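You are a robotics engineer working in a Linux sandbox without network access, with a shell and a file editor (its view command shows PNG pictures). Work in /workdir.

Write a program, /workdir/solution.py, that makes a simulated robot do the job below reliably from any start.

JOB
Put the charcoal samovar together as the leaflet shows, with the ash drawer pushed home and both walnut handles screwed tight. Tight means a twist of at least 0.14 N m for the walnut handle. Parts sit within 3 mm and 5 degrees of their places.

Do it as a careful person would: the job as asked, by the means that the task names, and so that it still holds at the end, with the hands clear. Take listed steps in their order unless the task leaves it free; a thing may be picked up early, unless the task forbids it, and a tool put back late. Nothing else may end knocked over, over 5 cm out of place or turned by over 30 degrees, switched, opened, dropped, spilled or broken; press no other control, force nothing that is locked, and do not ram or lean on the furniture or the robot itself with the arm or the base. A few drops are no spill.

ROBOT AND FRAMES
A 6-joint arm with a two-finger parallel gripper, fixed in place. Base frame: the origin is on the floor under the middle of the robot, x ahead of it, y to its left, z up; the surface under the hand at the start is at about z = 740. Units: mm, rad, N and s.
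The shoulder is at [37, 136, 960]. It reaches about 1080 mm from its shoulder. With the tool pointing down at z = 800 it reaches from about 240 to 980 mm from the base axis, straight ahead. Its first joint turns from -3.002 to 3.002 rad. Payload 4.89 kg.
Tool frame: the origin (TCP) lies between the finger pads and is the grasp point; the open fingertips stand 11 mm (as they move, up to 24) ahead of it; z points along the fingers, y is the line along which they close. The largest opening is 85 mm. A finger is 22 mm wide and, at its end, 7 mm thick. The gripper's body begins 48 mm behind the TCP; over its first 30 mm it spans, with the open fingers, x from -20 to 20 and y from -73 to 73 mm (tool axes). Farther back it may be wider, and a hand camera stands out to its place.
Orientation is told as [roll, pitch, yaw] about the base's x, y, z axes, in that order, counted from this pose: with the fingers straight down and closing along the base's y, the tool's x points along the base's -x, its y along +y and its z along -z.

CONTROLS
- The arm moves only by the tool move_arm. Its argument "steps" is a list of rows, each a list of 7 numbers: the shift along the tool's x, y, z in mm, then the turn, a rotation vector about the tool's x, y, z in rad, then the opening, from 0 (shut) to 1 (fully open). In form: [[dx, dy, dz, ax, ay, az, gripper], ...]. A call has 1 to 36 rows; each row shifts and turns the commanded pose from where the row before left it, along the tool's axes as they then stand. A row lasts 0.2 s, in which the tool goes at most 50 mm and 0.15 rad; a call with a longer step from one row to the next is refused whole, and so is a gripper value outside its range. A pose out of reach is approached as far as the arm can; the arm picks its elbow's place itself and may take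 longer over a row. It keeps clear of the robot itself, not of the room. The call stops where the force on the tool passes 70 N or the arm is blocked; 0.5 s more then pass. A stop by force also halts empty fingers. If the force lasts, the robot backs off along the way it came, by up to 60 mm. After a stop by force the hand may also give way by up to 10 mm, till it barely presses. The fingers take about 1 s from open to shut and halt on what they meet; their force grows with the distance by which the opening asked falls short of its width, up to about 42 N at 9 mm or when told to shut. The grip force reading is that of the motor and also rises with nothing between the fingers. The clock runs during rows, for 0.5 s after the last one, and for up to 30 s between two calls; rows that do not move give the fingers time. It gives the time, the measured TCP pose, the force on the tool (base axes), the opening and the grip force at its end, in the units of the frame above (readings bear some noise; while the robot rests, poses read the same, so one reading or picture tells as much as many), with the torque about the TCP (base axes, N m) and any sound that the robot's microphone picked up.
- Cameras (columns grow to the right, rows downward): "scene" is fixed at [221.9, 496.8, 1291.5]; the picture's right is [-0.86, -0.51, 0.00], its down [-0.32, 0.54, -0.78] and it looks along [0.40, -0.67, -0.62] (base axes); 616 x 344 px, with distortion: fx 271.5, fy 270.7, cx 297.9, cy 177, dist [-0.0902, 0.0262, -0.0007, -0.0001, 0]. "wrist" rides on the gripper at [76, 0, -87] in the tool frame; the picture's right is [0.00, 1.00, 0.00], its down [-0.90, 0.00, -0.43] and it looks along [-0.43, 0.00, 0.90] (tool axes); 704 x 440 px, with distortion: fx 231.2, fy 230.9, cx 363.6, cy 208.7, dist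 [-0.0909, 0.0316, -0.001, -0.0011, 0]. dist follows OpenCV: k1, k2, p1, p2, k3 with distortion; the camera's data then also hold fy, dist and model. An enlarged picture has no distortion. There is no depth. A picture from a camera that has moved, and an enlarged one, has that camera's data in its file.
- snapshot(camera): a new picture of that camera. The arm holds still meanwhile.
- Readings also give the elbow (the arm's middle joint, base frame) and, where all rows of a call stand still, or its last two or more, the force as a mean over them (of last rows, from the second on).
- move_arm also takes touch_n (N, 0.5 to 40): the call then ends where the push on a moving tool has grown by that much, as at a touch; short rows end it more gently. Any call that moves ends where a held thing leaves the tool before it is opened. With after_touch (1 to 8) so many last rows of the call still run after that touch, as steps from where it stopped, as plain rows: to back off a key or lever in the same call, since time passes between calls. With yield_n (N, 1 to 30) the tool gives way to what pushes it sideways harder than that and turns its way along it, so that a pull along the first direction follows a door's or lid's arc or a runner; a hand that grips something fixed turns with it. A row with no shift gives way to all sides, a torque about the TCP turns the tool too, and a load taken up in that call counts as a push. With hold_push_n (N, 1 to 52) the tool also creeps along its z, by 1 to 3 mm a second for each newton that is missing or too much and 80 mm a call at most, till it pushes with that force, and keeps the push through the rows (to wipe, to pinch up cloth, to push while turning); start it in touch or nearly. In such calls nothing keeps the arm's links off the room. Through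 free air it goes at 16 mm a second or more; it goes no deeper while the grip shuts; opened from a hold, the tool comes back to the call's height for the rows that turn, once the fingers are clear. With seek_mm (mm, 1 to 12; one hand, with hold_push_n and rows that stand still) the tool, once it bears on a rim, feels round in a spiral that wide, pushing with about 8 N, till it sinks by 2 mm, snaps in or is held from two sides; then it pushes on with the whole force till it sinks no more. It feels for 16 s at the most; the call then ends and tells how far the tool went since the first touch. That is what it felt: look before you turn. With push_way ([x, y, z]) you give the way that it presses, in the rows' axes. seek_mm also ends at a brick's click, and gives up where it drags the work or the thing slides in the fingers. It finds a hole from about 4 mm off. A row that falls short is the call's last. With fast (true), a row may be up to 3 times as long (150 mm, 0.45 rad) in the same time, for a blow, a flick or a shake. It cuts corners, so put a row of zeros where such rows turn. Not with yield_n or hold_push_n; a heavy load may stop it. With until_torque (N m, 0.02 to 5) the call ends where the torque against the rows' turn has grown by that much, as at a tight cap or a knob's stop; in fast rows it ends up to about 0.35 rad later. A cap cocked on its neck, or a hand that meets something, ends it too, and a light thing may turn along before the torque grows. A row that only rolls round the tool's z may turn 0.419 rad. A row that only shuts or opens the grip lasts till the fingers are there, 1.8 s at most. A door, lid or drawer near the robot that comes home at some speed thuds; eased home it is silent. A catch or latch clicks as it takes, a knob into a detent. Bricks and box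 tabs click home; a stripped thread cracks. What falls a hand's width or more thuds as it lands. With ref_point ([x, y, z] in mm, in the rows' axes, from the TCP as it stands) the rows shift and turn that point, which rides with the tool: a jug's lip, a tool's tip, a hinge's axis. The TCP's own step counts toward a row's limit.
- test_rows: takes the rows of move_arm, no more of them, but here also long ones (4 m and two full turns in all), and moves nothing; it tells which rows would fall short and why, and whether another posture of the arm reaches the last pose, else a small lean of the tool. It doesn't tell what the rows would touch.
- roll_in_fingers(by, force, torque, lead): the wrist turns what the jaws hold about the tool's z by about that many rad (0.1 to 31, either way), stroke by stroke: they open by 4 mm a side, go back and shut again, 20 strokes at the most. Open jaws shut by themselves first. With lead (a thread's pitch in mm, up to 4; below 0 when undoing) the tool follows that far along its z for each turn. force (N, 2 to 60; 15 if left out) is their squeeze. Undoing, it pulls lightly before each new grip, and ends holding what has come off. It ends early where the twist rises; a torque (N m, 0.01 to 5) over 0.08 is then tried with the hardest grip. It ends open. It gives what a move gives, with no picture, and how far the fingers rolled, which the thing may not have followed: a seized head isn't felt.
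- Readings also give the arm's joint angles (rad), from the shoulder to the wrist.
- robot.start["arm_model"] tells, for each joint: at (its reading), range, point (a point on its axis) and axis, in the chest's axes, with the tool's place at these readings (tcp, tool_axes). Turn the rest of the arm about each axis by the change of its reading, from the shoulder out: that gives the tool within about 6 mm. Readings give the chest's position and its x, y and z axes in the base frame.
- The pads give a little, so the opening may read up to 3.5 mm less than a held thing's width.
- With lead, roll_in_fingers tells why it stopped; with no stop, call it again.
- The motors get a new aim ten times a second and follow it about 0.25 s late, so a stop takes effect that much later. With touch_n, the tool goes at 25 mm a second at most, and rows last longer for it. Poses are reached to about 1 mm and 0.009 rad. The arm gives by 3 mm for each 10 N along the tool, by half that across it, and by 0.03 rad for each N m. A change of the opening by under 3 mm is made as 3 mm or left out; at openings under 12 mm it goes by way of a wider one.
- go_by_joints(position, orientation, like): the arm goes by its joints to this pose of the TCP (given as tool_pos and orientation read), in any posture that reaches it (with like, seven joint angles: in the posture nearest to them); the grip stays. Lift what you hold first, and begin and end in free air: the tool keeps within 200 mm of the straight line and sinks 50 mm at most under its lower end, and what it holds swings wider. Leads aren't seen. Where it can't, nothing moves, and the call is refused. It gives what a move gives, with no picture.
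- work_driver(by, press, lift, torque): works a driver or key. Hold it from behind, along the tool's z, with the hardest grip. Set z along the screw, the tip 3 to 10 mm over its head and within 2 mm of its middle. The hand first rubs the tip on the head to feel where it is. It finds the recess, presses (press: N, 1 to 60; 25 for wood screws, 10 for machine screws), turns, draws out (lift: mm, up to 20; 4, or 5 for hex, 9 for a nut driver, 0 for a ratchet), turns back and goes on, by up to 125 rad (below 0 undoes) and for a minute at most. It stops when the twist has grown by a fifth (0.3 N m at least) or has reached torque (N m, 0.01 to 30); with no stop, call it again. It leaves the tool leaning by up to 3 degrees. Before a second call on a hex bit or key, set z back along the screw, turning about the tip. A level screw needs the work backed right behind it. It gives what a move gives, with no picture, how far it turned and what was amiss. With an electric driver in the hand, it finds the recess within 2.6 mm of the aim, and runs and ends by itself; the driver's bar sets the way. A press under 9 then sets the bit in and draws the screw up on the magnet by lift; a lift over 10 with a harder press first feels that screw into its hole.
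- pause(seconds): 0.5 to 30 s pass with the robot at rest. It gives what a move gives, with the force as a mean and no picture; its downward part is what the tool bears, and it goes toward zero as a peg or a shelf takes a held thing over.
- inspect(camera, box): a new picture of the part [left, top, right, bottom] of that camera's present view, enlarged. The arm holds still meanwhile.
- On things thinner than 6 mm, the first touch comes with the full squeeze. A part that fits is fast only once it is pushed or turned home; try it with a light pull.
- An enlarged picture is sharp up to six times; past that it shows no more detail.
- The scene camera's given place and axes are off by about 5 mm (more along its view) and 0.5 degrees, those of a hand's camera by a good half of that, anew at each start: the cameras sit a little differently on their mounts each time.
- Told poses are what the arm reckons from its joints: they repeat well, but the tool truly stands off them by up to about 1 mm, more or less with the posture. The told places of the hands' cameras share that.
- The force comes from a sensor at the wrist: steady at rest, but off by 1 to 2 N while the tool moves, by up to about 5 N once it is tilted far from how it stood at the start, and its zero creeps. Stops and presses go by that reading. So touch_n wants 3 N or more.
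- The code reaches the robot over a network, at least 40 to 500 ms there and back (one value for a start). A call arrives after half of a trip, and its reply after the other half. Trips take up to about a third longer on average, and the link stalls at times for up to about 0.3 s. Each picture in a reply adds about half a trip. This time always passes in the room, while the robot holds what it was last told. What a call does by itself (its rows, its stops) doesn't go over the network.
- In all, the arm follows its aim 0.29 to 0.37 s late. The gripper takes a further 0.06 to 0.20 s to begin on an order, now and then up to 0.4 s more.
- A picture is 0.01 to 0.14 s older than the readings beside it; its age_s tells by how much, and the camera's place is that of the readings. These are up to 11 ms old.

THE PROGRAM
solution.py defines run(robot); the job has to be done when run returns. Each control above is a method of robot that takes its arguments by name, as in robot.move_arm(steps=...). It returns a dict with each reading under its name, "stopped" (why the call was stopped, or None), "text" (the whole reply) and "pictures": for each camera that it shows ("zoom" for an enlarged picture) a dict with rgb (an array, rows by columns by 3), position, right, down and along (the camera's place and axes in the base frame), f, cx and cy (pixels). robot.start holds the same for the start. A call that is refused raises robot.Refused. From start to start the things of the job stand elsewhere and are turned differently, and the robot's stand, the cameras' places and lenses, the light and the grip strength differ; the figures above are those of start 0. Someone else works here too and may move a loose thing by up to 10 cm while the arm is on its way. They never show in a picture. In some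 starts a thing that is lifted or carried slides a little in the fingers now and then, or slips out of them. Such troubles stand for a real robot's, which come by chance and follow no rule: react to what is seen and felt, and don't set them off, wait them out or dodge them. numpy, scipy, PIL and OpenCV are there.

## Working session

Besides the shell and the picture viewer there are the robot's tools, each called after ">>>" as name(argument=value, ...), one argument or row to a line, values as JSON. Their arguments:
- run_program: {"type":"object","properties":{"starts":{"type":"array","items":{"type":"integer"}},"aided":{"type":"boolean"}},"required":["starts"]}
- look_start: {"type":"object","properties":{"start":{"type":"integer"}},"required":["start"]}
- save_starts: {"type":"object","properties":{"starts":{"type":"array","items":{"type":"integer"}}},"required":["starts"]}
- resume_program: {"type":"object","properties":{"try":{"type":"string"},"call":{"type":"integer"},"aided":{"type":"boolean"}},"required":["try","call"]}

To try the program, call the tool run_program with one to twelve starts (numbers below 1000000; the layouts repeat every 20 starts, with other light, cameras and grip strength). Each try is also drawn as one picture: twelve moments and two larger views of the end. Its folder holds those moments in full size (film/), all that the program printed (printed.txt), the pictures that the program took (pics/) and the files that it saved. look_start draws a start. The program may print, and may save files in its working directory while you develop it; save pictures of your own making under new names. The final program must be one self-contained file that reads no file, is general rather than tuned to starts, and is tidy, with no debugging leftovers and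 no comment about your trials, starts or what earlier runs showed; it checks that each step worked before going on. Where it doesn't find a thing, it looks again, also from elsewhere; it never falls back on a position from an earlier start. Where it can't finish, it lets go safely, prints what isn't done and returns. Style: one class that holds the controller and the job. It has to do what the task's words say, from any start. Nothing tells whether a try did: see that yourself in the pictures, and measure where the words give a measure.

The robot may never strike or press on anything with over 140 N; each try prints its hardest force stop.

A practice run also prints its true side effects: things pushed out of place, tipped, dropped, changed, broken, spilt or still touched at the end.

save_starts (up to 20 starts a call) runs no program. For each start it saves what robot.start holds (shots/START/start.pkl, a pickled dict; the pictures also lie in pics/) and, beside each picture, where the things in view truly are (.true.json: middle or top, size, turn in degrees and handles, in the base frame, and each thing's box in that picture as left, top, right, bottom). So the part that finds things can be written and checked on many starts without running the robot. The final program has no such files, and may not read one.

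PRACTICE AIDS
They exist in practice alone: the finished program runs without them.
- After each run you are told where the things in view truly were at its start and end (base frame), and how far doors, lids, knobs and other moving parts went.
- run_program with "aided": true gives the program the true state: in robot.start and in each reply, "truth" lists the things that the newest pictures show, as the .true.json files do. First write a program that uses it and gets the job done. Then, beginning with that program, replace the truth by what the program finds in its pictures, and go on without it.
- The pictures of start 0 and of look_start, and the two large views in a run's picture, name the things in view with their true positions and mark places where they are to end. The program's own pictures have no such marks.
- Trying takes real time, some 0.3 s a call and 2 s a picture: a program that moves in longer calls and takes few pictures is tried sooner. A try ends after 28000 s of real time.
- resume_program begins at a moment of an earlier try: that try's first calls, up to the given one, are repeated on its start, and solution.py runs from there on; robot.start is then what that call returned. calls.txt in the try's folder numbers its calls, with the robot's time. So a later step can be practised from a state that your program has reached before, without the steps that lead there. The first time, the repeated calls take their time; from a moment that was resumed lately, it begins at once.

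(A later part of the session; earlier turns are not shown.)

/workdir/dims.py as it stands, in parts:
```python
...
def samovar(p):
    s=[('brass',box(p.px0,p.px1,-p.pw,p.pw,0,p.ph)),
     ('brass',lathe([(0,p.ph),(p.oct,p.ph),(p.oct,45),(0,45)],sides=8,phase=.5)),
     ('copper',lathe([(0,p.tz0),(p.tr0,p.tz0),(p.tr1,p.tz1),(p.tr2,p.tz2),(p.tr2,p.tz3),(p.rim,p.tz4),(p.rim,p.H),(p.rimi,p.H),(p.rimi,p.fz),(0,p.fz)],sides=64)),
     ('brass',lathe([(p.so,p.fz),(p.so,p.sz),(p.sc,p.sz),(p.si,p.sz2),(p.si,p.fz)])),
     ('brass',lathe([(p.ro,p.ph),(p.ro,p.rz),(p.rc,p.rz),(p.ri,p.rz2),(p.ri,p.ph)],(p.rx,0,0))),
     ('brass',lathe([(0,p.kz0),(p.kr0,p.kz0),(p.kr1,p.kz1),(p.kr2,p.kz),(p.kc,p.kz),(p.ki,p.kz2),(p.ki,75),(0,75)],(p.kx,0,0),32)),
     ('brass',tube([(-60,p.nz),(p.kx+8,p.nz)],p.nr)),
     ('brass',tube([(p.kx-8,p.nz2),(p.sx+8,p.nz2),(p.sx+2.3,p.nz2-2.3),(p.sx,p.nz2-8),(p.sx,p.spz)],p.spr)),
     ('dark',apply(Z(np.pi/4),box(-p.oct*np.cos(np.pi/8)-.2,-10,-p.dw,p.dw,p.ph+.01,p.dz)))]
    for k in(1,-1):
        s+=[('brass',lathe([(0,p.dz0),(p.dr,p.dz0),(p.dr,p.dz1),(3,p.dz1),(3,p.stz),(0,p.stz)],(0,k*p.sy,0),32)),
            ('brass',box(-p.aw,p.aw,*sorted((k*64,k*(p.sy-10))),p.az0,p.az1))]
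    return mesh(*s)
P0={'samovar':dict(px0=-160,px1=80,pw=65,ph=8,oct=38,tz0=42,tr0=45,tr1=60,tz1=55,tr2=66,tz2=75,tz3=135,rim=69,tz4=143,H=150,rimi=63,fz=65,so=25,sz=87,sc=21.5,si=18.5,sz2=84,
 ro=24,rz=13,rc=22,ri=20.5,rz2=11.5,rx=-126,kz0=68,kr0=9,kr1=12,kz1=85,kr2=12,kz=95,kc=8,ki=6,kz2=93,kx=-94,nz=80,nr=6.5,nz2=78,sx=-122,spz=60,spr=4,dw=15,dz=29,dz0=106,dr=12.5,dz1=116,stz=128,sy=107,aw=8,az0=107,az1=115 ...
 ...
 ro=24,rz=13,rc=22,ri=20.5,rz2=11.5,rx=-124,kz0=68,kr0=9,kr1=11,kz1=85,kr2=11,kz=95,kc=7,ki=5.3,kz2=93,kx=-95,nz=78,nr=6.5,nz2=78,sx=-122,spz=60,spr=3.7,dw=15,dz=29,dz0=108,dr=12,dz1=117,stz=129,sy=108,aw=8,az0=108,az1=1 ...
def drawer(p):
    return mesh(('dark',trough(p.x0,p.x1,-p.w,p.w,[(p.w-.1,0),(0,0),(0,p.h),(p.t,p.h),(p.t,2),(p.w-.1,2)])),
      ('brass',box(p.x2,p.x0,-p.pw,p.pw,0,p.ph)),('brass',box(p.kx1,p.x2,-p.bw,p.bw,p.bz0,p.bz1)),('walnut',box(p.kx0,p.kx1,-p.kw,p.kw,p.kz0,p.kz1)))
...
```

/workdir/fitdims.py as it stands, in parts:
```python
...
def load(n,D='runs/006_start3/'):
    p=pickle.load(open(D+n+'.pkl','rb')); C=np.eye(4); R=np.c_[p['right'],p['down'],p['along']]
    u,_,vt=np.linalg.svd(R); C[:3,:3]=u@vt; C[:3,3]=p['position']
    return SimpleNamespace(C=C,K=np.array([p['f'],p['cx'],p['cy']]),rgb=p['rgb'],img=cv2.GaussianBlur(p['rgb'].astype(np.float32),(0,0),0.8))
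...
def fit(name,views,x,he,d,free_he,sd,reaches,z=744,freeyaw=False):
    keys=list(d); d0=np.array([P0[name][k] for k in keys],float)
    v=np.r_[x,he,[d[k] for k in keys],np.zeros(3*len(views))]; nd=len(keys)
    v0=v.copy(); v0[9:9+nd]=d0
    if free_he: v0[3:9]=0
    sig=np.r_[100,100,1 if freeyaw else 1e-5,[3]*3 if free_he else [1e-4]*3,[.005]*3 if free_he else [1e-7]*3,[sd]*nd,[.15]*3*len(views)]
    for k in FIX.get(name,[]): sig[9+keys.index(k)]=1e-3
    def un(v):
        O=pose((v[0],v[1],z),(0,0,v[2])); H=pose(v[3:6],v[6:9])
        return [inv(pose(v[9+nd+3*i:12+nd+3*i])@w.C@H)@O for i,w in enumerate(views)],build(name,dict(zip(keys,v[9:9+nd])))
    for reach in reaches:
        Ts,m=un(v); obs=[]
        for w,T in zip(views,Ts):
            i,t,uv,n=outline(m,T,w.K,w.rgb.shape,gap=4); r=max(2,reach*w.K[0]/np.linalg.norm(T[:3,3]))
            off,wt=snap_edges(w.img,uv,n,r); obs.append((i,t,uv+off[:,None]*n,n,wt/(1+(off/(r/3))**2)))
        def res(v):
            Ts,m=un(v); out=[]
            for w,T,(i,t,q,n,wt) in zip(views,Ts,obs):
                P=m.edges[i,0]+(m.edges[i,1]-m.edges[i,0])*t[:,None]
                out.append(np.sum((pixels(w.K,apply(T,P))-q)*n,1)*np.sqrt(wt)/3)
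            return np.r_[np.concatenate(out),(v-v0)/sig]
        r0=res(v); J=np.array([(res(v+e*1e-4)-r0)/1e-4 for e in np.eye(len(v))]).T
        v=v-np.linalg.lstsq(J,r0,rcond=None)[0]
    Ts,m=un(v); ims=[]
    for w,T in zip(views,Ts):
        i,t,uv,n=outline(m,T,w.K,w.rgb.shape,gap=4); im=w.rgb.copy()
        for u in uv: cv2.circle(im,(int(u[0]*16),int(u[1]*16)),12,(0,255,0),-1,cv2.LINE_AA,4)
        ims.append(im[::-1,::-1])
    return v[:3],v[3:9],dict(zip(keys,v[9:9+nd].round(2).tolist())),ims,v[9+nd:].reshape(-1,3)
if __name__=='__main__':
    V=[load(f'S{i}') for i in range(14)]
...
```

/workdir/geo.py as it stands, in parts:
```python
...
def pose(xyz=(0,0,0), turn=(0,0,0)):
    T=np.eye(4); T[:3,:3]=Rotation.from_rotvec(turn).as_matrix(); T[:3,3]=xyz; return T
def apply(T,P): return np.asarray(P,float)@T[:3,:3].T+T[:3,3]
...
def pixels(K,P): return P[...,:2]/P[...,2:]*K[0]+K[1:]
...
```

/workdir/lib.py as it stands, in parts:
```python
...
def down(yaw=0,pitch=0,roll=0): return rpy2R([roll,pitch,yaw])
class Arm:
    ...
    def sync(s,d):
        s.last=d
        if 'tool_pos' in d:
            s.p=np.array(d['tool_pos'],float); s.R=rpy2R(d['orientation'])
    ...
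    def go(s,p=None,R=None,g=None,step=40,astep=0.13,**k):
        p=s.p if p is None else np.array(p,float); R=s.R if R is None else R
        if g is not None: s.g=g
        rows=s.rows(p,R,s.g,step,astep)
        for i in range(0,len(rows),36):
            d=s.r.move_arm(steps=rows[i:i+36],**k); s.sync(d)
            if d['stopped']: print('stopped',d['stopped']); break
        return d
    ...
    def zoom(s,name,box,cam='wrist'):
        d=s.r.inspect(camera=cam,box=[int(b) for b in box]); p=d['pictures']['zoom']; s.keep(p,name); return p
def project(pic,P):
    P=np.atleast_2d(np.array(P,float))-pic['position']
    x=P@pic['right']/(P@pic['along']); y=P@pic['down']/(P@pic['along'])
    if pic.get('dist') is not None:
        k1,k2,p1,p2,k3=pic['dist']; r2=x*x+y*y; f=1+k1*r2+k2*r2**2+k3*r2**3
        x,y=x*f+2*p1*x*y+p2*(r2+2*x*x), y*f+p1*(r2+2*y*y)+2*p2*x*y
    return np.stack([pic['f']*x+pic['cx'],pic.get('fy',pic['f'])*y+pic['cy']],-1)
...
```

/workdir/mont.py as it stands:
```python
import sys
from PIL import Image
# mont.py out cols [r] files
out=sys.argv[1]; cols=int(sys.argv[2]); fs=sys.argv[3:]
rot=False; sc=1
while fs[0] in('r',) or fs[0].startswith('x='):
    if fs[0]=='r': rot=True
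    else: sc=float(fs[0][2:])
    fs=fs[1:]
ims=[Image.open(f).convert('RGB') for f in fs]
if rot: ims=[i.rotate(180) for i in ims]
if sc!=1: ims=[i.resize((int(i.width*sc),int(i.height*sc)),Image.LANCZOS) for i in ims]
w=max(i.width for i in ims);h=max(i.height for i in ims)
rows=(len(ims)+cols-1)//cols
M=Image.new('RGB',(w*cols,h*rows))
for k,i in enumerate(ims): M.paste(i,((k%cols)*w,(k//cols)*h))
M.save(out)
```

View /workdir/m.png

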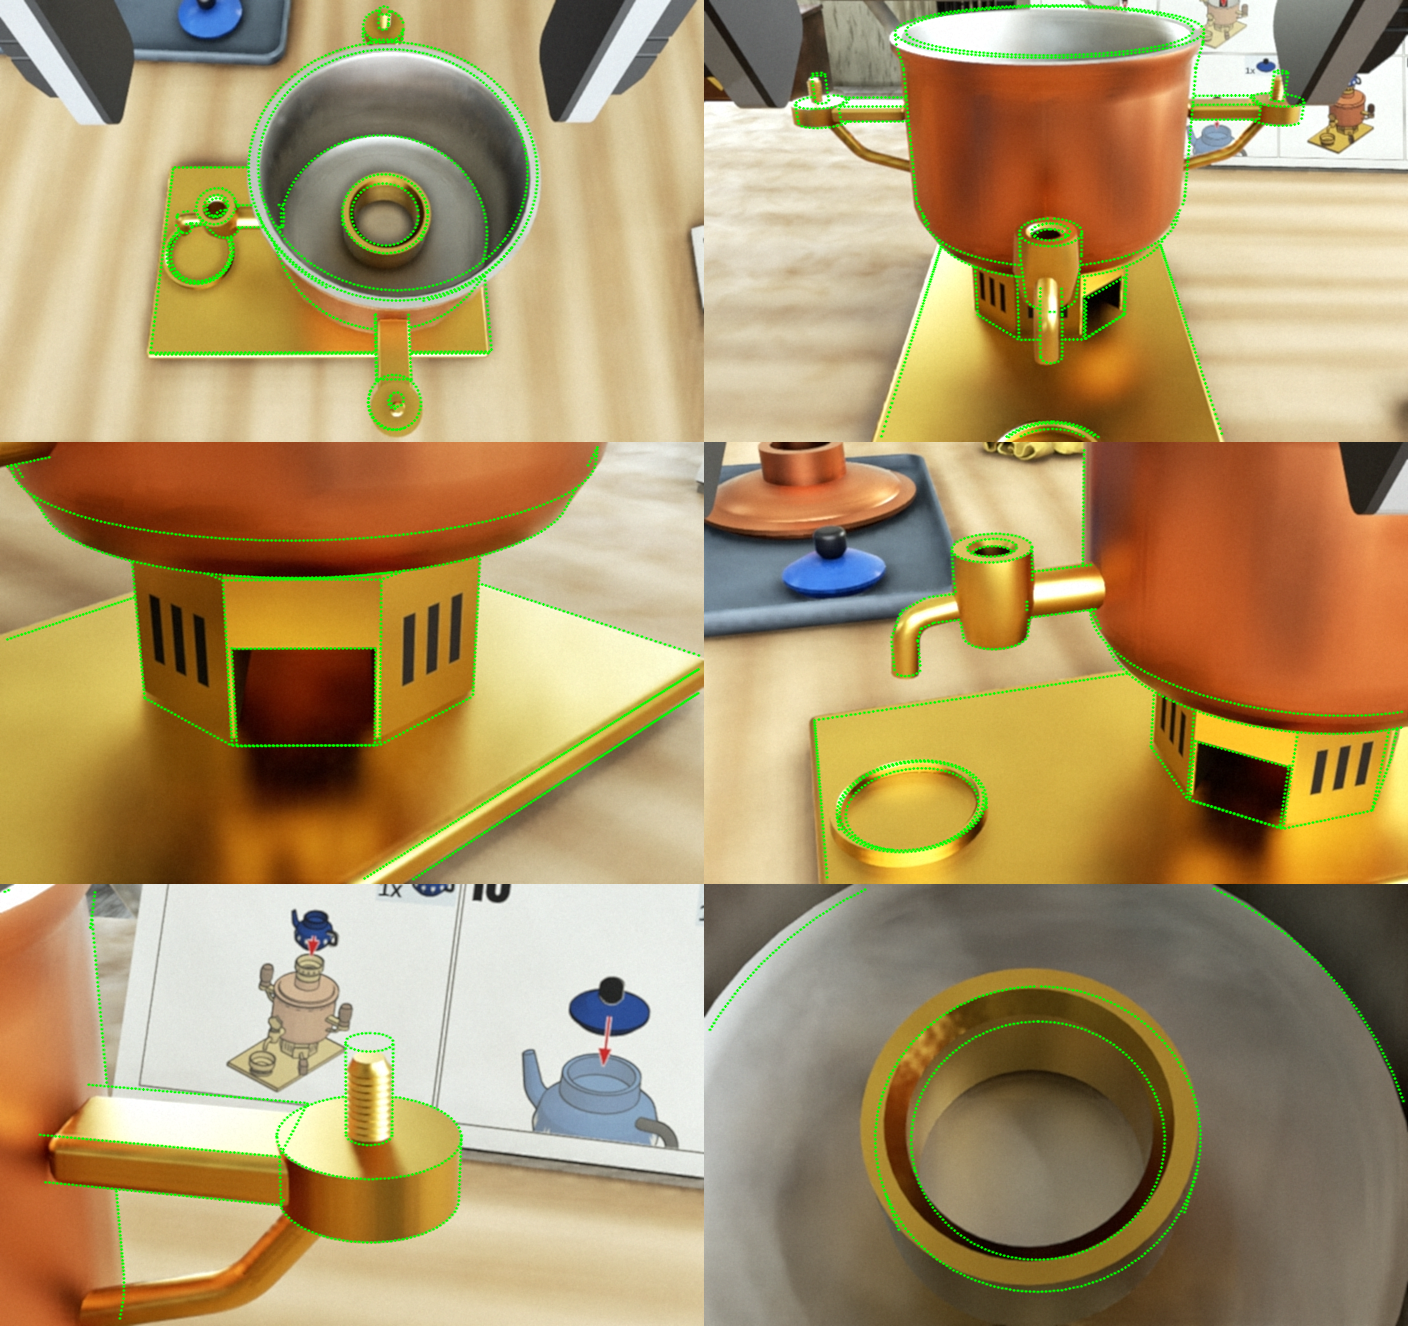

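```bash
cd /workdir; cat > ba.py <<'E'
from fitdims import *
import itertools,glob
names=[f'S{i}' for i in range(14)]+[n+k for n in 'drawer pipe crown key hup hly bowl lid pot cap'.split() for k in '01']
V=[load(n) for n in names]
sift=cv2.SIFT_create(contrastThreshold=0.008)
F=[sift.detectAndCompute(cv2.cvtColor(v.rgb,cv2.COLOR_RGB2GRAY),None) for v in V]
def rays(v,uv): return np.c_[(uv-v.K[1:])/v.K[0],np.ones(len(uv))]
M=[]
def epi(i,j,a,b,he):
    H=pose(he[:3],he[3:]); A=V[i].C@H; B=V[j].C@H
    da=a@A[:3,:3].T; db=b@B[:3,:3].T; n=np.cross(da,db); n/=np.linalg.norm(n,axis=1)[:,None]
    return n@(B[:3,3]-A[:3,3])
for i,j in itertools.combinations(range(len(V)),2):
    m=cv2.BFMatcher().knnMatch(F[i][1],F[j][1],k=2); m=[a for a,b in m if a.distance<0.7*b.distance]
    if len(m)<5: continue
    a=rays(V[i],np.array([F[i][0][k.queryIdx].pt for k in m])); b=rays(V[j],np.array([F[j][0][k.trainIdx].pt for k in m]))
    ok=np.abs(epi(i,j,a,b,np.array([-1,-3,2,0,0,0.])))<5
    if ok.sum()>=5: M.append((i,j,a[ok],b[ok]))
he=np.array([-1,-3,2,0,0,0.])
for sc in (1,.3,.15):
    r=least_squares(lambda h:np.concatenate([epi(*m,h) for m in M]),he,loss='cauchy',f_scale=sc,x_scale=[1,1,1,.003,.003,.003]); he=r.x
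    print(he.round(4),len(r.fun),np.median(np.abs(r.fun)))
print([(names[m[0]],names[m[1]],len(m[2]),round(np.median(epi(*m,he)),2)) for m in M if len(m[2])>12])
E
python3 ba.py; cat runs/006_start3/pics/003_zoom.json
```

```text
[-2.0078e+00  2.7970e-01  3.0596e+00 -5.6000e-03 -1.3000e-03  4.4000e-03] 375 0.753639598160089
[-2.5045e+00  1.8510e-01  2.9290e+00 -5.4000e-03 -4.0000e-04  4.3000e-03] 375 0.7274529793414172
[-2.5592e+00  3.6400e-02  2.9706e+00 -5.6000e-03 -3.0000e-04  4.4000e-03] 375 0.7348070453319684
[('S0', 'S1', 15, np.float64(1.41)), ('S1', 'S2', 30, np.float64(0.21)), ('S1', 'S3', 14, np.float64(0.08)), ('S1', 'S4', 35, np.float64(-0.57)), ('S2', 'S3', 13, np.float64(0.03)), ('S2', 'S4', 54, np.float64(0.31)), ('S4', 'S5', 15, np.float64(0.0)), ('S5', 'S6', 17, np.float64(0.43)), ('S8', 'pipe1', 42, np.float64(0.02)), ('drawer1', 'hly1', 13, np.float64(-0.11))]cat: runs/006_start3/pics/003_zoom.json: No such file or directory
```

```bash
cd /workdir; cat > solution.py <<'E'
import sys; sys.path.insert(0,'/workdir')
from lib import *
def run(robot):
    a=Arm(robot)
    def show(t,d): print(t,d['clock'],d['tool_pos'],d['orientation'],d['contact_force'],d['finger_gap'],d['finger_force'])
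    d=a.go([650,-120,1000],down(0,-0.3)); show('go',d)
    for k in range(3):
        p=a.zoom(f'z{k}',[300,170,430,250]); print(p['position'],p['along'],p['age_s'])
        d=robot.pause(seconds=0.5); show('pause',d); a.sync(d)
    d=a.go([650,-120,1000],down(0,-0.3)); show('again',d)
    d=a.go([650,-120,1000],down(0,-0.3)); show('again',d)
    sc=robot.start['pictures']['scene']
    # hand near the scene camera
    P=np.array([600,-450,1080.])
    for k,(yaw,g) in enumerate([(0.47,1),(0.47+1.57,1),(0.47,0.3),(0.47,0)]):
        d=a.go(P,down(yaw),g=g); show('hand',d)
        d=robot.move_arm(steps=[[0,0,0,0,0,0,g]]*5); a.sync(d); show('hand',d)
        u=project(sc,P+[0,0,70])[0]
        a.zoom(f'h{k}',[u[0]-150,u[1]-100,u[0]+150,u[1]+100],'scene')
        a.zoom(f'f{k}',[0,0,704,440])
        pickle.dump(d,open(f'd{k}.pkl','wb'))
E
```

```text
(no output)
```

>>> run_program(
  starts=[3],
)

```text
start 3: the program ran to its end; ended at 29 s after 25 calls; force stops 0; side effects: none; picture: runs/007_start3/film.png
truly, at the start (base frame, mm): ash drawer middle [520.0, -409.0, 756.0], turned -90.0 degrees; drip bowl middle [521.0, 270.0, 758.0], turned -93.0 degrees; fire pipe middle [680.0, -485.0, 811.0], turned -90.0 degrees; tank lid middle [648.0, 226.0, 765.0], turned -93.0 degrees; pierced crown middle [684.0, -397.0, 761.0], turned -178.0 degrees; enamel teapot middle [526.0, 132.0, 778.0], turned -93.0 degrees; enamel teapot lid middle [656.0, 92.0, 759.0], turned -93.0 degrees; tap key middle [600.0, -495.0, 772.0], turned -90.0 degrees; walnut handle middle [600.0, -330.0, 766.0], turned 90.0 degrees; walnut handle middle [568.0, -385.0, 757.0], turned -77.0 degrees; charcoal samovar middle [751.0, -120.0, 815.0], turned -90.0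 degrees; slate samovar tray middle [601.0, 181.0, 747.0], turned -93.0 degrees
truly, at the end (base frame, mm): ash drawer middle [520.0, -409.0, 756.0], turned -90.0 degrees; drip bowl middle [521.0, 270.0, 758.0], turned -93.0 degrees; fire pipe middle [680.0, -485.0, 811.0], turned -90.0 degrees; tank lid middle [648.0, 226.0, 765.0], turned -93.0 degrees; pierced crown middle [684.0, -397.0, 761.0], turned -178.0 degrees; enamel teapot middle [526.0, 132.0, 778.0], turned -93.0 degrees; enamel teapot lid middle [656.0, 92.0, 759.0], turned -93.0 degrees; tap key middle [600.0, -495.0, 772.0], turned -90.0 degrees; walnut handle middle [600.0, -330.0, 766.0], turned 90.0 degrees; walnut handle middle [568.0, -385.0, 757.0], turned -77.0 degrees; slate fittings tray middle [600.0, -410.0, 752.0], turned -90.0 degrees
go 1.6 [649.3, -120.7, 999.5] [0.004, -0.293, 0.002] [-0.7, 0.2, 1.5] 85.2 0.0
[ 551.7 -121.3 1059.8] [ 0.6738  0.0047 -0.7388] 0.021
pause 3.1 [649.5, -120.6, 999.8] [0.002, -0.297, 0.002] [-0.9, 0.5, 1.0] 85.2 0.1
[ 551.8 -121.1 1060. ] [ 0.675   0.0037 -0.7377] 0.044
pause 4.7 [649.5, -120.7, 999.7] [0.002, -0.297, 0.002] [-0.9, 0.5, 1.1] 85.2 0.1
[ 551.8 -121.  1060. ] [ 0.675   0.0038 -0.7377] 0.034
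pause 6.2 [649.5, -120.6, 999.7] [0.002, -0.297, 0.002] [-0.6, 0.4, 1.5] 85.2 0.0
again 7.2 [650.4, -120.2, 999.8] [-0.002, -0.305, -0.003] [-0.7, 0.9, 1.4] 85.2 0.1
again 8.2 [649.9, -119.4, 1000.5] [0.0, -0.304, -0.003] [-0.4, 0.2, 0.9] 85.2 0.1
hand 10.8 [601.0, -450.4, 1079.8] [0.003, 0.003, 0.475] [-0.7, 0.0, 0.4] 85.2 0.0
hand 12.6 [601.5, -450.7, 1079.8] [0.002, 0.003, 0.473] [-0.6, 0.0, 0.1] 85.2 0.0
hand 16.7 [599.8, -449.5, 1079.5] [0.003, 0.004, 2.042] [-0.2, -0.3, 0.7] 85.2 0.1
hand 18.5 [599.8, -449.5, 1079.5] [0.003, 0.002, 2.04] [-0.3, -0.2, 0.7] 85.2 0.1
hand 22.6 [599.6, -449.4, 1079.6] [0.004, 0.004, 0.473] [0.3, 0.1, -0.1] 25.5 0.1
hand 24.4 [599.6, -449.4, 1079.6] [0.004, 0.004, 0.473] [0.1, -0.1, -0.1] 25.5 0.1
hand 26.8 [599.9, -450.4, 1079.7] [0.004, -0.005, 0.473] [-0.1, -0.3, 0.1] 0.0 22.0
hand 28.6 [599.9, -450.4, 1079.7] [0.004, -0.005, 0.473] [-0.3, -0.5, 0.3] 0.0 21.8
```

```bash
cd /workdir; python3 - <<'E'
from fitdims import *
V=[load(f'z{k}','runs/007_start3/') for k in range(3)]
for v in V:
    print(cv2.phaseCorrelate(V[2].img[...,1].copy(),v.img[...,1].copy()), pixels(v.K,apply(inv(v.C),[790,-120,850]))-pixels(V[2].K,apply(inv(V[2].C),[790,-120,850])), v.K)
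E
cd runs/007_start3; python3 ../../mont.py /workdir/m.png 2 h0.png h1.png h2.png h3.png f0.png f2.png
```

```text
((-0.32522549203542894, 2.1900872044265896), 0.35609758511296025) [0.13874193 2.89100196] [1238.2  343.7  213.3]
((0.05076918235778294, -0.0706369588692155), 1.032616293353799) [5.00787729e-01 2.89655701e-04] [1238.2  343.7  213.3]
((-1.0442136044730432e-10, 5.684341886080802e-14), 1.0000000115971255) [0. 0.] [1238.2  343.7  213.3]
```

View /workdir/m.png

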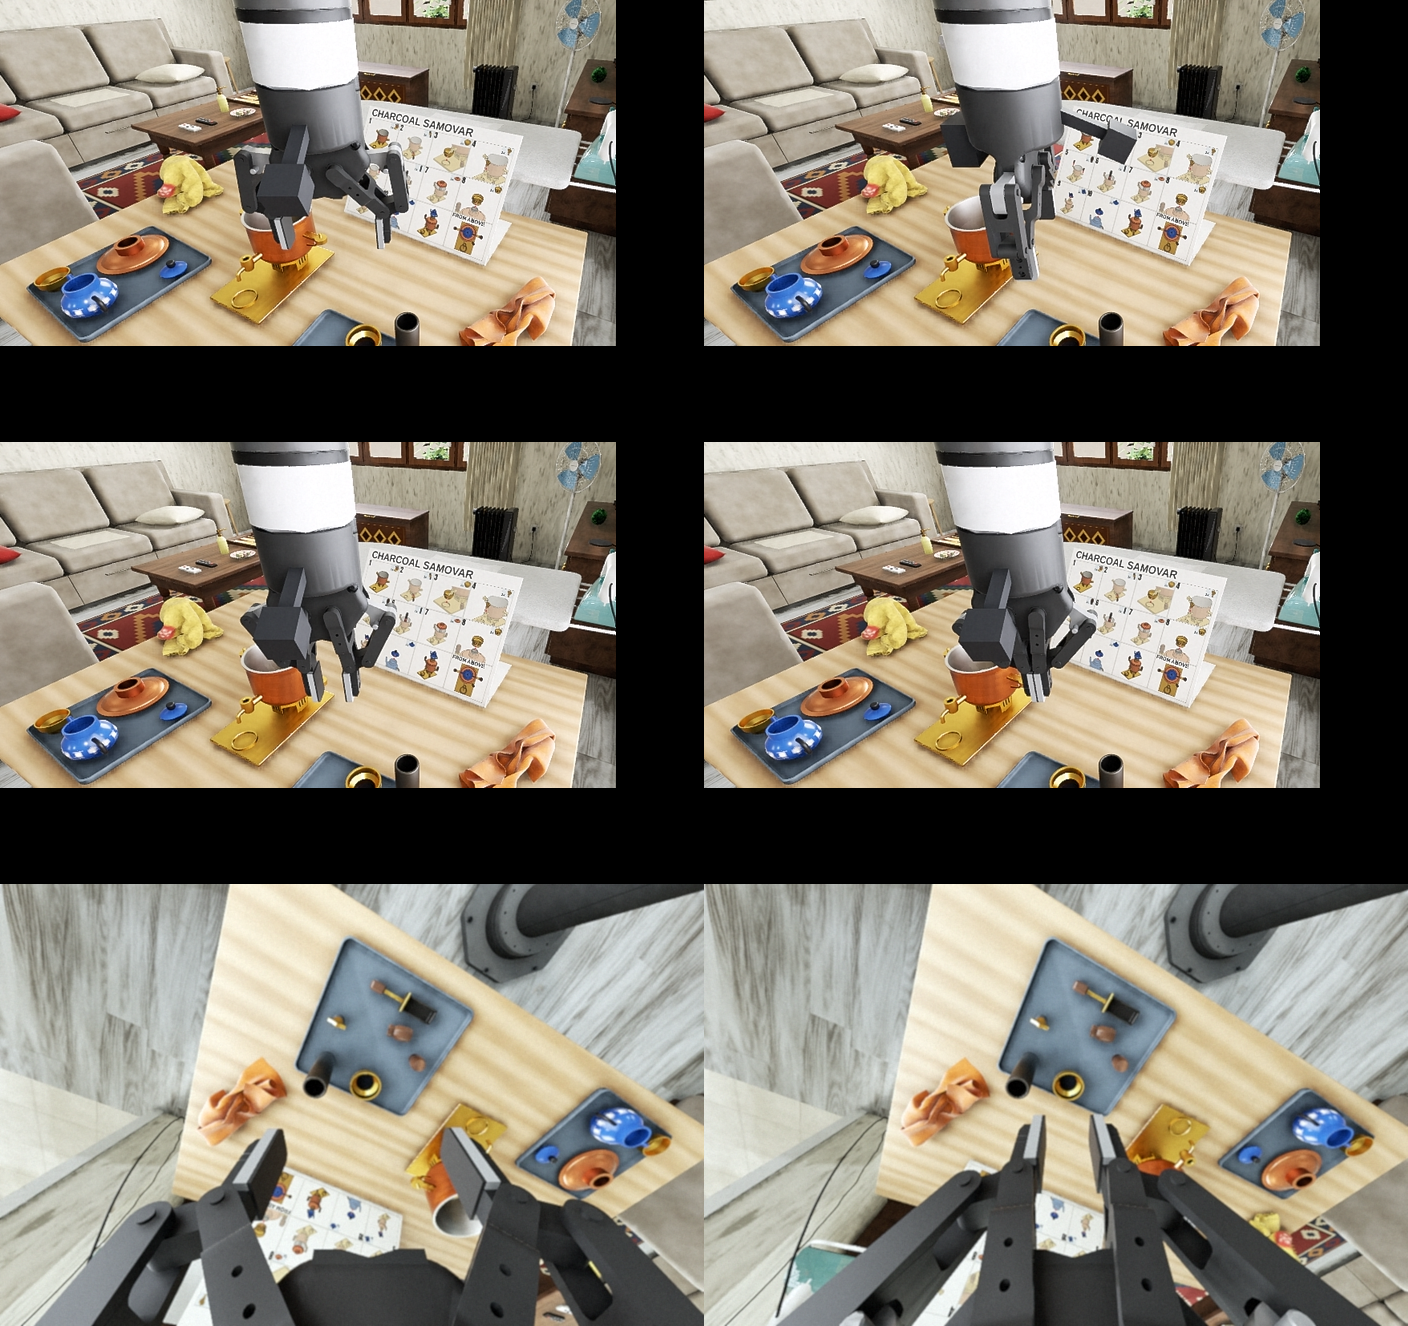

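```bash
cd /workdir; cat >> geo.py <<'E'
def edge_maps(img):
    "edge strength across each of 8 directions"
    gx,gy=(cv2.Sobel(img,cv2.CV_32F,*d)/4 for d in((1,0),(0,1)))
    xx,xy,yy=(np.sum(a*b,2) for a,b in((gx,gx),(gx,gy),(gy,gy)))
    out=[]
    for a in np.arange(8)*np.pi/8:
        c,s=np.float32(np.cos(a)),np.float32(np.sin(a))
        g=np.maximum(c*c*xx+2*c*s*xy+s*s*yy,0)
        out.append(np.sqrt(g)/(np.sqrt(xx+yy)+25)*(g/(xx+yy+1e-3))**2)
    return np.array(out)
def best_shift(maps,uv,n,reach):
    r=int(reach); k=np.round(np.arctan2(n[:,1],n[:,0])/(np.pi/8)).astype(int)%8
    pad=np.pad(maps,((0,0),(r,r),(r,r))); acc=0
    for (u,v),j in zip(np.round(uv).astype(int),k): acc=acc+pad[j,v:v+2*r+1,u:u+2*r+1]
    y,x=np.unravel_index(acc.argmax(),acc.shape)
    return np.array([x-r,y-r]),acc.max()/len(uv)
E
python3 - <<'E'
s=open('/workdir/fitdims.py').read()
s=s.replace("r=max(2,reach*w.K[0]/np.linalg.norm(T[:3,3]))","""sc=w.K[0]/np.linalg.norm(T[:3,3]); r=max(2,abs(reach)*sc)
            if reach<0:
                if not hasattr(w,'maps'): w.maps=edge_maps(w.img)
                uv=uv+best_shift(w.maps,uv,n,r)[0]; r=max(2,sc)""")
s=s.replace("[.15]*3*len(views)","[.3]*3*len(views)")
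s=s[:s.index("if __name__")]
s=s.replace("    return v[:3],v[3:9]","    fit.Ts=Ts\n    return v[:3],v[3:9]")
s+='''
def hough(views,Ts,c,rs,zs,top=4):
    a=np.arange(120)*np.pi/60; S=np.zeros((len(rs),len(zs)))
    for w,T in zip(views,Ts):
        if not hasattr(w,'maps'): w.maps=edge_maps(w.img)
        R,Zz,A=np.meshgrid(rs,zs,a,indexing='ij')
        P=np.stack([c[0]+R*np.cos(A),c[1]+R*np.sin(A),Zz],-1); uv=pixels(w.K,apply(T,P)); d=np.roll(uv,-1,2)-np.roll(uv,1,2)
        k=np.round(np.arctan2(d[...,0],-d[...,1])/(np.pi/8)).astype(int)%8; u,v=np.round(uv).astype(int).transpose(3,0,1,2)
        ok=(u>=0)&(u<704)&(v>=0)&(v<440)
        S+=(w.maps[k,v.clip(0,439),u.clip(0,703)]*ok).mean(2)/len(views)
    from scipy.ndimage import maximum_filter
    pk=np.argwhere(S==maximum_filter(S,5)); pk=sorted(pk,key=lambda q:-S[tuple(q)])[:top]
    return [(round(float(rs[i]),2),round(float(zs[j]),2),round(float(S[i,j]),2)) for i,j in pk]
'''
open('/workdir/fitdims.py','w').write(s)
E
cat > f1.py <<'E'
from fitdims import *
V=[load(f'S{i}') for i in range(14)]
x,he,d,ims,dv=fit('samovar',V,[790.5,-120,0],[-1,-2.5,2,0,0,0],P0['samovar'],True,.02,[-6,-5,-4,1.5,1.5,1,1],740,True)
print(x,he,dv.round(1).tolist()); Ts=fit.Ts; A=np.arange
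for nm,ii,c,rs,zs in [('rim',range(9),(0,0),A(58,74,.25),A(140,156,.25)),('sock',[0,1,2,3,4,5,6,7,12],(0,0),A(16,30,.25),A(74,96,.25)),('floor',[0,1,2,3,4,5,6,7,12],(0,0),A(50,68,.25),A(50,76,.25))]:
    print(nm,hough([V[i] for i in ii],[Ts[i] for i in ii],c,rs,zs))
for cx in A(-127,-121,1.): print('ring',cx,hough([V[i] for i in (0,1,2,3,4,5,6,10)],[Ts[i] for i in (0,1,2,3,4,5,6,10)],(cx,0),A(18,27,.25),A(6,18,.25),3))
for cx in A(-98,-92,1.): print('tap',cx,hough([V[i] for i in (0,1,2,4,5,6,8,10,13)],[Ts[i] for i in (0,1,2,4,5,6,8,10,13)],(cx,0),A(4,13,.25),A(88,100,.25),3))
for cy in A(106,110,1.): print('disc',cy,hough(V[:9],Ts[:9],(0,cy),A(10,14,.25),A(110,122,.25),1),hough(V[:9],Ts[:9],(0,-cy),A(10,14,.25),A(110,122,.25),1))
E
python3 f1.py
```

```text
[ 7.93549827e+02 -1.19257018e+02  5.45130165e-03] [-3.11422242e+00 -1.57843171e+00  5.13550686e+00 -9.93153244e-03
  1.54940429e-03 -4.09390405e-03] [[0.6, 0.3, 0.1], [0.5, -0.1, -0.1], [0.2, 0.5, -0.2], [-0.2, 0.5, -0.1], [0.5, 0.4, -0.0], [0.6, -0.3, 0.0], [0.1, -0.8, -0.1], [-0.4, -0.1, -0.2], [-0.1, -0.1, 0.4], [-0.5, -0.7, -2.1], [0.0, -0.9, -0.7], [-0.0, 0.3, 0.1], [-2.4, 0.7, 1.2], [1.1, 0.3, -0.3]]
rim [(63.25, 149.0, 0.66), (63.25, 148.0, 0.66), (68.5, 149.0, 0.62), (62.5, 143.5, 0.45)]
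sock [(21.25, 90.25, 0.67), (25.0, 90.0, 0.63), (22.5, 95.25, 0.53), (19.5, 84.0, 0.51)]
floor [(63.75, 63.75, 0.41), (61.75, 67.75, 0.38), (58.0, 75.25, 0.33), (67.5, 53.75, 0.25)]
ring -127.0 [(20.75, 11.75, 0.37), (22.5, 10.5, 0.37), (21.25, 13.0, 0.37)]
ring -126.0 [(22.0, 13.25, 0.42), (21.25, 12.0, 0.4), (22.25, 7.75, 0.38)]
ring -125.0 [(22.0, 15.0, 0.44), (21.5, 13.0, 0.44), (21.25, 11.0, 0.41)]
ring -124.0 [(21.75, 13.5, 0.42), (22.5, 14.5, 0.42), (22.25, 8.0, 0.38)]
ring -123.0 [(22.0, 15.5, 0.4), (22.0, 17.0, 0.4), (22.25, 14.75, 0.4)]
ring -122.0 [(20.25, 12.5, 0.36), (22.5, 14.75, 0.35), (22.5, 17.75, 0.35)]
tap -98.0 [(4.5, 96.0, 0.33), (8.0, 94.25, 0.31), (4.25, 94.0, 0.3)]
tap -97.0 [(5.75, 97.25, 0.38), (5.75, 94.75, 0.37), (5.5, 95.5, 0.37)]
tap -96.0 [(5.75, 94.0, 0.46), (6.75, 96.75, 0.46), (9.25, 91.5, 0.3)]
tap -95.0 [(7.0, 95.5, 0.51), (5.25, 94.0, 0.49), (6.5, 93.25, 0.41)]
tap -94.0 [(4.5, 93.75, 0.4), (7.75, 95.5, 0.37), (6.25, 96.75, 0.37)]
tap -93.0 [(8.75, 94.75, 0.35), (4.0, 93.75, 0.33), (5.0, 96.5, 0.3)]
disc 106.0 [(12.25, 117.75, 0.36)] [(12.25, 118.25, 0.42)]
disc 107.0 [(12.0, 117.0, 0.41)] [(11.75, 118.0, 0.49)]
disc 108.0 [(11.75, 116.75, 0.42)] [(11.75, 117.75, 0.45)]
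disc 109.0 [(11.75, 116.0, 0.37)] [(11.75, 115.75, 0.32)]
```

```bash
cd /workdir; python3 - <<'E'
s=open('dims.py').read()
s=s.replace("def drawer(p):","""P0['samovar'].update(rim=68.5,rimi=63.3,tr2=66,so=25,sz=90,sc=21.3,si=18.5,sz2=87,fz=65,ph=8,pw=67.5,px0=-152.5,px1=72.5,stz=128,az1=114,sy=107.5,dz1=116.5,dz0=107.5,ro=24.5,rz=13,rc=22,tz0=50,kc=7,kz=95,ki=5.3,dz=30,tz3=138,tz4=147)
def drawer(p):""",1)
open('dims.py','w').write(s)
E
cat > f1.py <<'E'
from fitdims import *
V=[load(f'S{i}') for i in range(14)]
x,he,d,ims,dv=fit('samovar',V,[790.5,-120,0],[-1,-2.5,2,0,0,0],P0['samovar'],True,.02,[-6,-5,-4,1.5,1.5,1,1],740,True)
print(x,he,dv.round(1).tolist())
x,he,d,ims,dv=fit('samovar',V,x,he,d,True,1.5,[1.5,1.5,1.5,1.2,1.2,1,1,1,1,1,.7,.7],740,True)
print(x,he,d,dv.round(1).tolist()); json.dump(dict(x=list(x),he=list(he),d=d),open('sam.json','w'))
Image.fromarray(np.vstack([np.hstack([ims[i] for i in r]) for r in [(2,9),(10,12)]])).save('m.png')
E
python3 f1.py
```

```text
[ 7.93338301e+02 -1.19380897e+02  3.30846467e-03] [-2.57440032e+00 -7.61264728e-01  4.31882412e+00 -6.79136539e-03
 -1.92493042e-04  6.91318947e-04] [[0.5, 0.1, 0.1], [0.2, 0.0, 0.1], [-0.0, 0.4, 0.0], [-0.2, 0.3, -0.0], [0.2, 0.5, 0.2], [0.3, -0.1, 0.3], [-0.1, -0.6, 0.2], [-0.5, -0.2, 0.0], [-0.1, -0.0, -0.2], [-0.5, -0.8, -2.0], [0.3, -0.4, -0.9], [-0.5, 0.5, -0.5], [-0.3, 0.4, 0.8], [0.7, -0.0, -0.5]]
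[ 7.93543774e+02 -1.19569638e+02 -7.19161326e-04] [-2.08472652e+00  2.43862214e-01  2.92350206e+00 -4.89620569e-03
 -2.08682663e-03  5.80177550e-03] {'px0': -152.8, 'px1': 74.41, 'pw': 68.32, 'ph': 8.36, 'oct': 41.03, 'tz0': 51.28, 'tr0': 47.44, 'tr1': 57.98, 'tz1': 56.11, 'tr2': 65.78, 'tz2': 70.83, 'tz3': 138.37, 'rim': 68.89, 'tz4': 149.65, 'H': 150.0, 'rimi': 63.66, 'fz': 64.3, 'so': 24.98, 'sz': 90.0, 'sc': 21.48, 'si': 18.58, 'sz2': 86.9, 'ro': 23.95, 'rz': 13.2, 'rc': 22.0, 'ri': 20.99, 'rz2': 12.62, 'rx': -125.65, 'kz0': 69.89, 'kr0': 8.98, 'kr1': 11.42, 'kz1': 84.71, 'kr2': 11.03, 'kz': 97.0, 'kc': 6.98, 'ki': 4.87, 'kz2': 92.68, 'kx': -95.93, 'nz': 77.66, 'nr': 6.5, 'nz2': 80.07, 'sx': -122.28, 'spz': 61.62, 'spr': 3.7, 'dw': 14.63, 'dz': 30.3, 'dz0': 108.91, 'dr': 11.92, 'dz1': 117.94, 'stz': 128.45, 'sy': 107.78, 'aw': 8.59, 'az0': 109.17, 'az1': 115.81} [[0.1, 0.1, 0.0], [-0.1, -0.1, -0.1], [-0.0, 0.0, -0.1], [0.0, 0.0, -0.3], [0.1, 0.2, -0.0], [0.1, 0.1, 0.2], [0.1, -0.2, 0.1], [-0.0, -0.1, -0.1], [0.1, -0.1, 0.3], [0.5, 0.1, -0.1], [-0.0, -0.1, -0.0], [-0.1, -0.0, -0.1], [-0.4, 0.1, -0.0], [-0.4, -0.0, 0.4]]
```

View /workdir/m.png

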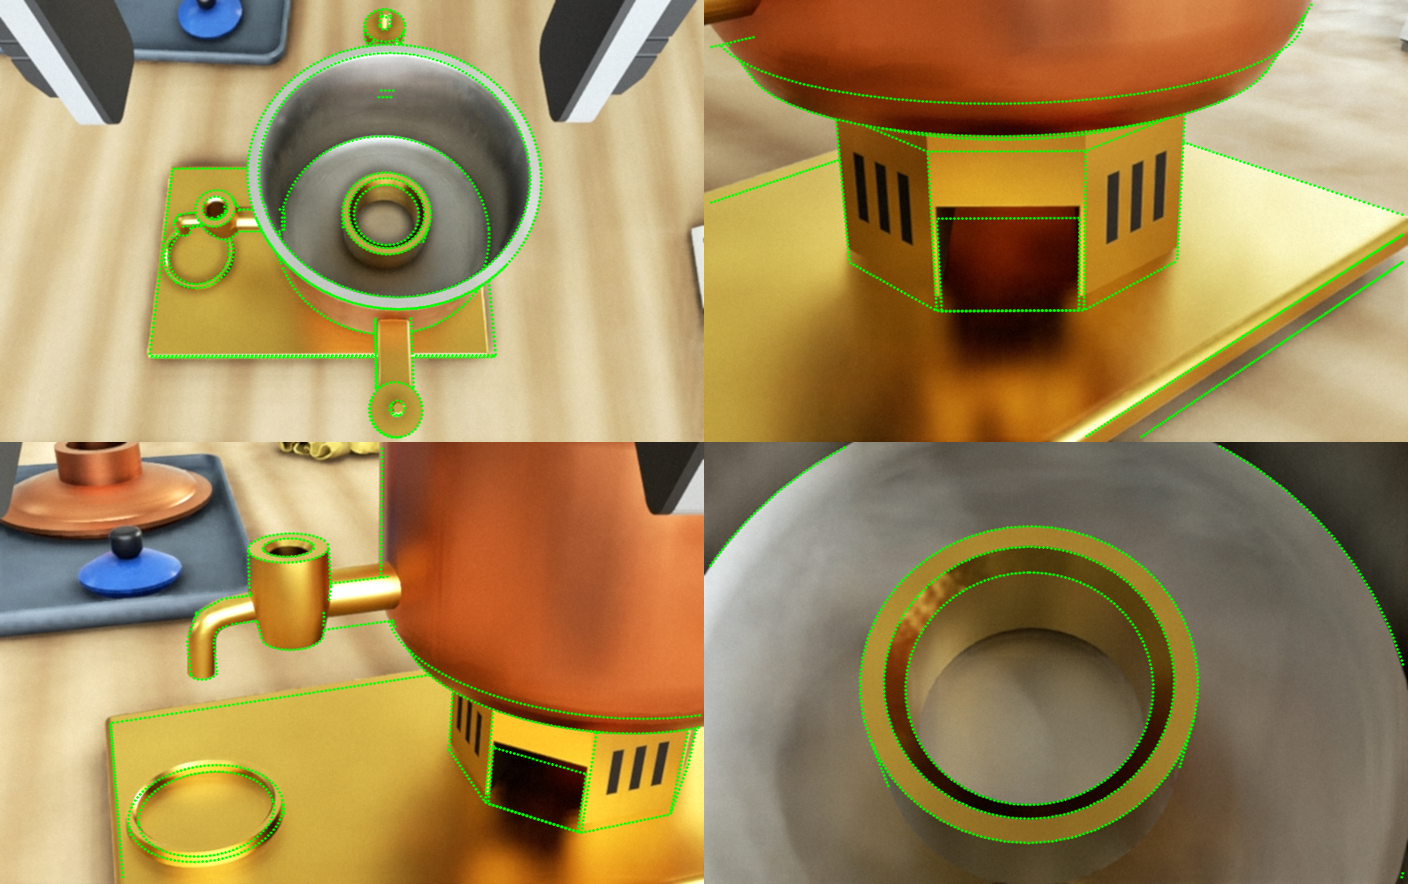

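```bash
cd /workdir; python3 - <<'E'
s=open('dims.py').read()
s=s.replace("def drawer(p):","""P0['samovar'].update(json.load(open('sam0.json'))['d']); P0['samovar'].update(px0=-155,px1=70,ph=10,dz=32.5,rz=15,rz2=13.5,ri=20.5,rx=-125.5,tz4=147,kz2=95,ki=5.2,nz=80,pw=67.5,oct=41.1)
def drawer(p):""",1).replace("(p.oct,45),(0,45)","(p.oct,54),(0,54)").replace("k*64,k*","k*65,k*")
open('dims.py','w').write(s)
E
cp sam.json sam0.json
cat > f1.py <<'E'
from fitdims import *
V=[load(f'S{i}') for i in range(14)]
x,he,d,ims,dv=fit('samovar',V,[793.5,-119.7,0],[-2.2,0.2,3,-.005,-.001,.005],P0['samovar'],True,1.5,[1.5,1.5,1.5,1.2,1.2,1,1,1,1,1,.7,.7],740,True)
print(x,he,d,dv.round(1).tolist()); json.dump(dict(x=list(x),he=list(he),d=d),open('sam.json','w'))
out=[ims[9],ims[10]]; res={}
for n,f,x0 in [('drawer','drawer',[520,-405,np.pi/2]),('key','key',[600,-495,0]),('handle','hup',[600,-330,0]),('pipe','pipe',[680,-485,0]),('crown','crown',[684,-397,0]),('bowl','bowl',[521,270,0]),('lid','lid',[648,226,0]),('pot','pot',[526,132,-.05]),('cap','cap',[656,92,0])]:
    W=[load(f+k) for k in '01']
    x,_,d,ims,dv=fit(n,W,x0,he,P0[n],False,.02,[-4,-3,1.5,1.5],744,n in('drawer','key','pot'))
    x,_,d,ims,dv=fit(n,W,x,he,d,False,1.5,[2,2,2,1.5,1.5,1.2,1.2,1,1,1,.7,.7],744,n in('drawer','key','pot'))
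    print(n,x.round(2),d,dv.round(1).tolist()); out.append(ims[1]); res[n]=d
out.append(ims[0]); json.dump(res,open('parts.json','w'))
Image.fromarray(np.vstack([np.hstack(out[i:i+3]) for i in range(0,12,3)])).resize((1690,1408),Image.LANCZOS).save('m.png')
E
python3 f1.py
```

```text
[ 7.93548842e+02 -1.19602943e+02 -5.86776610e-04] [-2.15562848e+00  7.70527225e-01  2.96952001e+00 -2.88101954e-03
 -1.86543575e-03  5.93721504e-03] {'px0': -154.26, 'px1': 70.13, 'pw': 67.65, 'ph': 10.2, 'oct': 41.01, 'tz0': 51.46, 'tr0': 47.48, 'tr1': 58.0, 'tz1': 56.24, 'tr2': 65.98, 'tz2': 71.09, 'tz3': 138.49, 'rim': 68.85, 'tz4': 149.62, 'H': 150.0, 'rimi': 63.64, 'fz': 63.99, 'so': 24.99, 'sz': 89.76, 'sc': 21.48, 'si': 18.58, 'sz2': 86.66, 'ro': 23.85, 'rz': 15.03, 'rc': 21.84, 'ri': 21.22, 'rz2': 13.47, 'rx': -125.74, 'kz0': 70.04, 'kr0': 8.98, 'kr1': 12.11, 'kz1': 83.45, 'kr2': 11.0, 'kz': 97.06, 'kc': 6.97, 'ki': 5.44, 'kz2': 95.28, 'kx': -95.9, 'nz': 81.71, 'nr': 6.5, 'nz2': 80.36, 'sx': -122.2, 'spz': 61.83, 'spr': 3.7, 'dw': 14.62, 'dz': 33.0, 'dz0': 108.92, 'dr': 11.91, 'dz1': 117.94, 'stz': 128.47, 'sy': 107.75, 'aw': 8.56, 'az0': 109.21, 'az1': 115.81} [[0.2, 0.1, 0.1], [0.0, -0.1, -0.1], [-0.0, 0.1, -0.1], [0.0, -0.1, -0.1], [0.1, 0.3, 0.0], [0.1, 0.1, 0.4], [0.1, -0.2, 0.2], [-0.0, -0.1, -0.0], [0.1, -0.1, 0.4], [0.5, 0.1, -0.1], [0.1, 0.0, -0.0], [-0.2, 0.0, -0.2], [-0.6, 0.1, -0.1], [-0.5, -0.0, 0.1]]
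drawer [ 520.95 -407.61    1.57] {'x0': 3.0, 'x1': 60.52, 'w': 12.88, 'h': 19.05, 't': 1.62, 'x2': 0.35, 'pw': 16.41, 'ph': 23.3, 'kx1': -36.9, 'kx0': -60.97, 'bw': 2.43, 'bz0': 7.41, 'bz1': 12.56, 'kw': 7.49, 'kz0': 2.25, 'kz1': 17.5} [[0.1, -0.0, 0.0], [-0.1, 0.0, -0.0]]
key [ 600.85 -494.29   -0.  ] {'a': 4.93, 'z0': 25.82, 'b': 15.85, 'z1': 34.84, 'z2': 45.3, 'c': 6.95, 'z3': 48.43, 'z4': 55.37, 't': 2.73, 'cz0': 21.92, 'cz1': 25.99, 'cr': 9.0, 'h0': 11.07, 'h1': 8.74, 'hz': 21.73} [[-0.1, 0.1, -0.0], [0.1, -0.1, 0.2]]
handle [ 600.93 -329.53    0.  ] {'r0': 10.73, 'r1': 10.95, 'z1': 4.65, 'r2': 8.84, 'z2': 9.13, 'r3': 12.97, 'z3': 16.08, 'r4': 13.46, 'z4': 34.2, 'r5': 11.01, 'z5': 42.31, 'z6': 44.0} [[-0.2, 0.2, -0.0], [0.2, -0.2, 0.4]]
pipe [ 681.01 -484.37   -0.  ] {'r': 17.73, 'ri': 14.29, 'h': 134.78} [[0.1, 0.1, 0.1], [-0.1, -0.1, -0.1]]
crown [ 685.05 -396.7     0.  ] {'r0': 24.53, 'z0': 13.65, 'r': 29.97, 'z1': 19.47, 'h': 33.99, 'ri': 27.01, 'z2': 20.26, 'r3': 18.89, 'z3': 13.76} [[0.0, 0.1, -0.1], [-0.0, -0.1, 0.3]]
bowl [521.86 270.4   -0.  ] {'r0': 19.9, 'z0': 6.33, 'r': 28.03, 'z1': 14.27, 'h': 27.54, 'ri': 25.9, 'z2': 13.85, 'r3': 18.0, 'z3': 7.29} [[0.1, 0.3, -0.1], [-0.1, -0.3, -0.1]]
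lid [648.49 226.35  -0.  ] {'ri': 18.74, 'z0': 5.77, 'r': 69.06, 'z1': 8.73, 'r2': 58.92, 'r3': 45.31, 'z3': 17.52, 'rc': 25.96, 'z4': 21.84, 'h': 41.85} [[0.0, 0.0, -0.0], [-0.0, -0.0, 0.0]]
pot [ 5.2692e+02  1.3302e+02 -6.0000e-02] {'r0': 24.21, 'z0': 6.2, 'r1': 36.48, 'z1': 16.24, 'r2': 41.34, 'z2': 26.79, 'r3': 36.94, 'z3': 43.08, 'rn': 25.48, 'z4': 53.9, 'h': 68.12, 'ri': 21.81, 'z5': 54.07, 's0z': 27.56, 's1x': 52.73, 's1z': 33.03, 's2x': 59.78, 's2z': 58.25, 'sr0': 8.58, 'sr1': 6.36, 'sr2': 3.96, 'h0z': 45.55, 'h1x': 53.82, 'h1z': 49.91, 'h2x': 61.0, 'h2z': 42.44, 'h3z': 27.57, 'h4x': 55.31, 'h4z': 22.29, 'h5z': 19.72, 'hr': 3.85} [[-0.1, -0.0, 0.1], [0.1, 0.0, 0.1]]
cap [656.81  92.58   0.  ] {'r0': 20.41, 'z0': 5.72, 'r': 26.03, 'z1': 7.75, 'r2': 16.33, 'z2': 13.55, 'z3': 17.87, 'k': 7.92, 'z4': 27.45, 'k2': 5.98, 'h': 29.91} [[-0.2, 0.1, -0.0], [0.2, -0.1, 0.0]]
```

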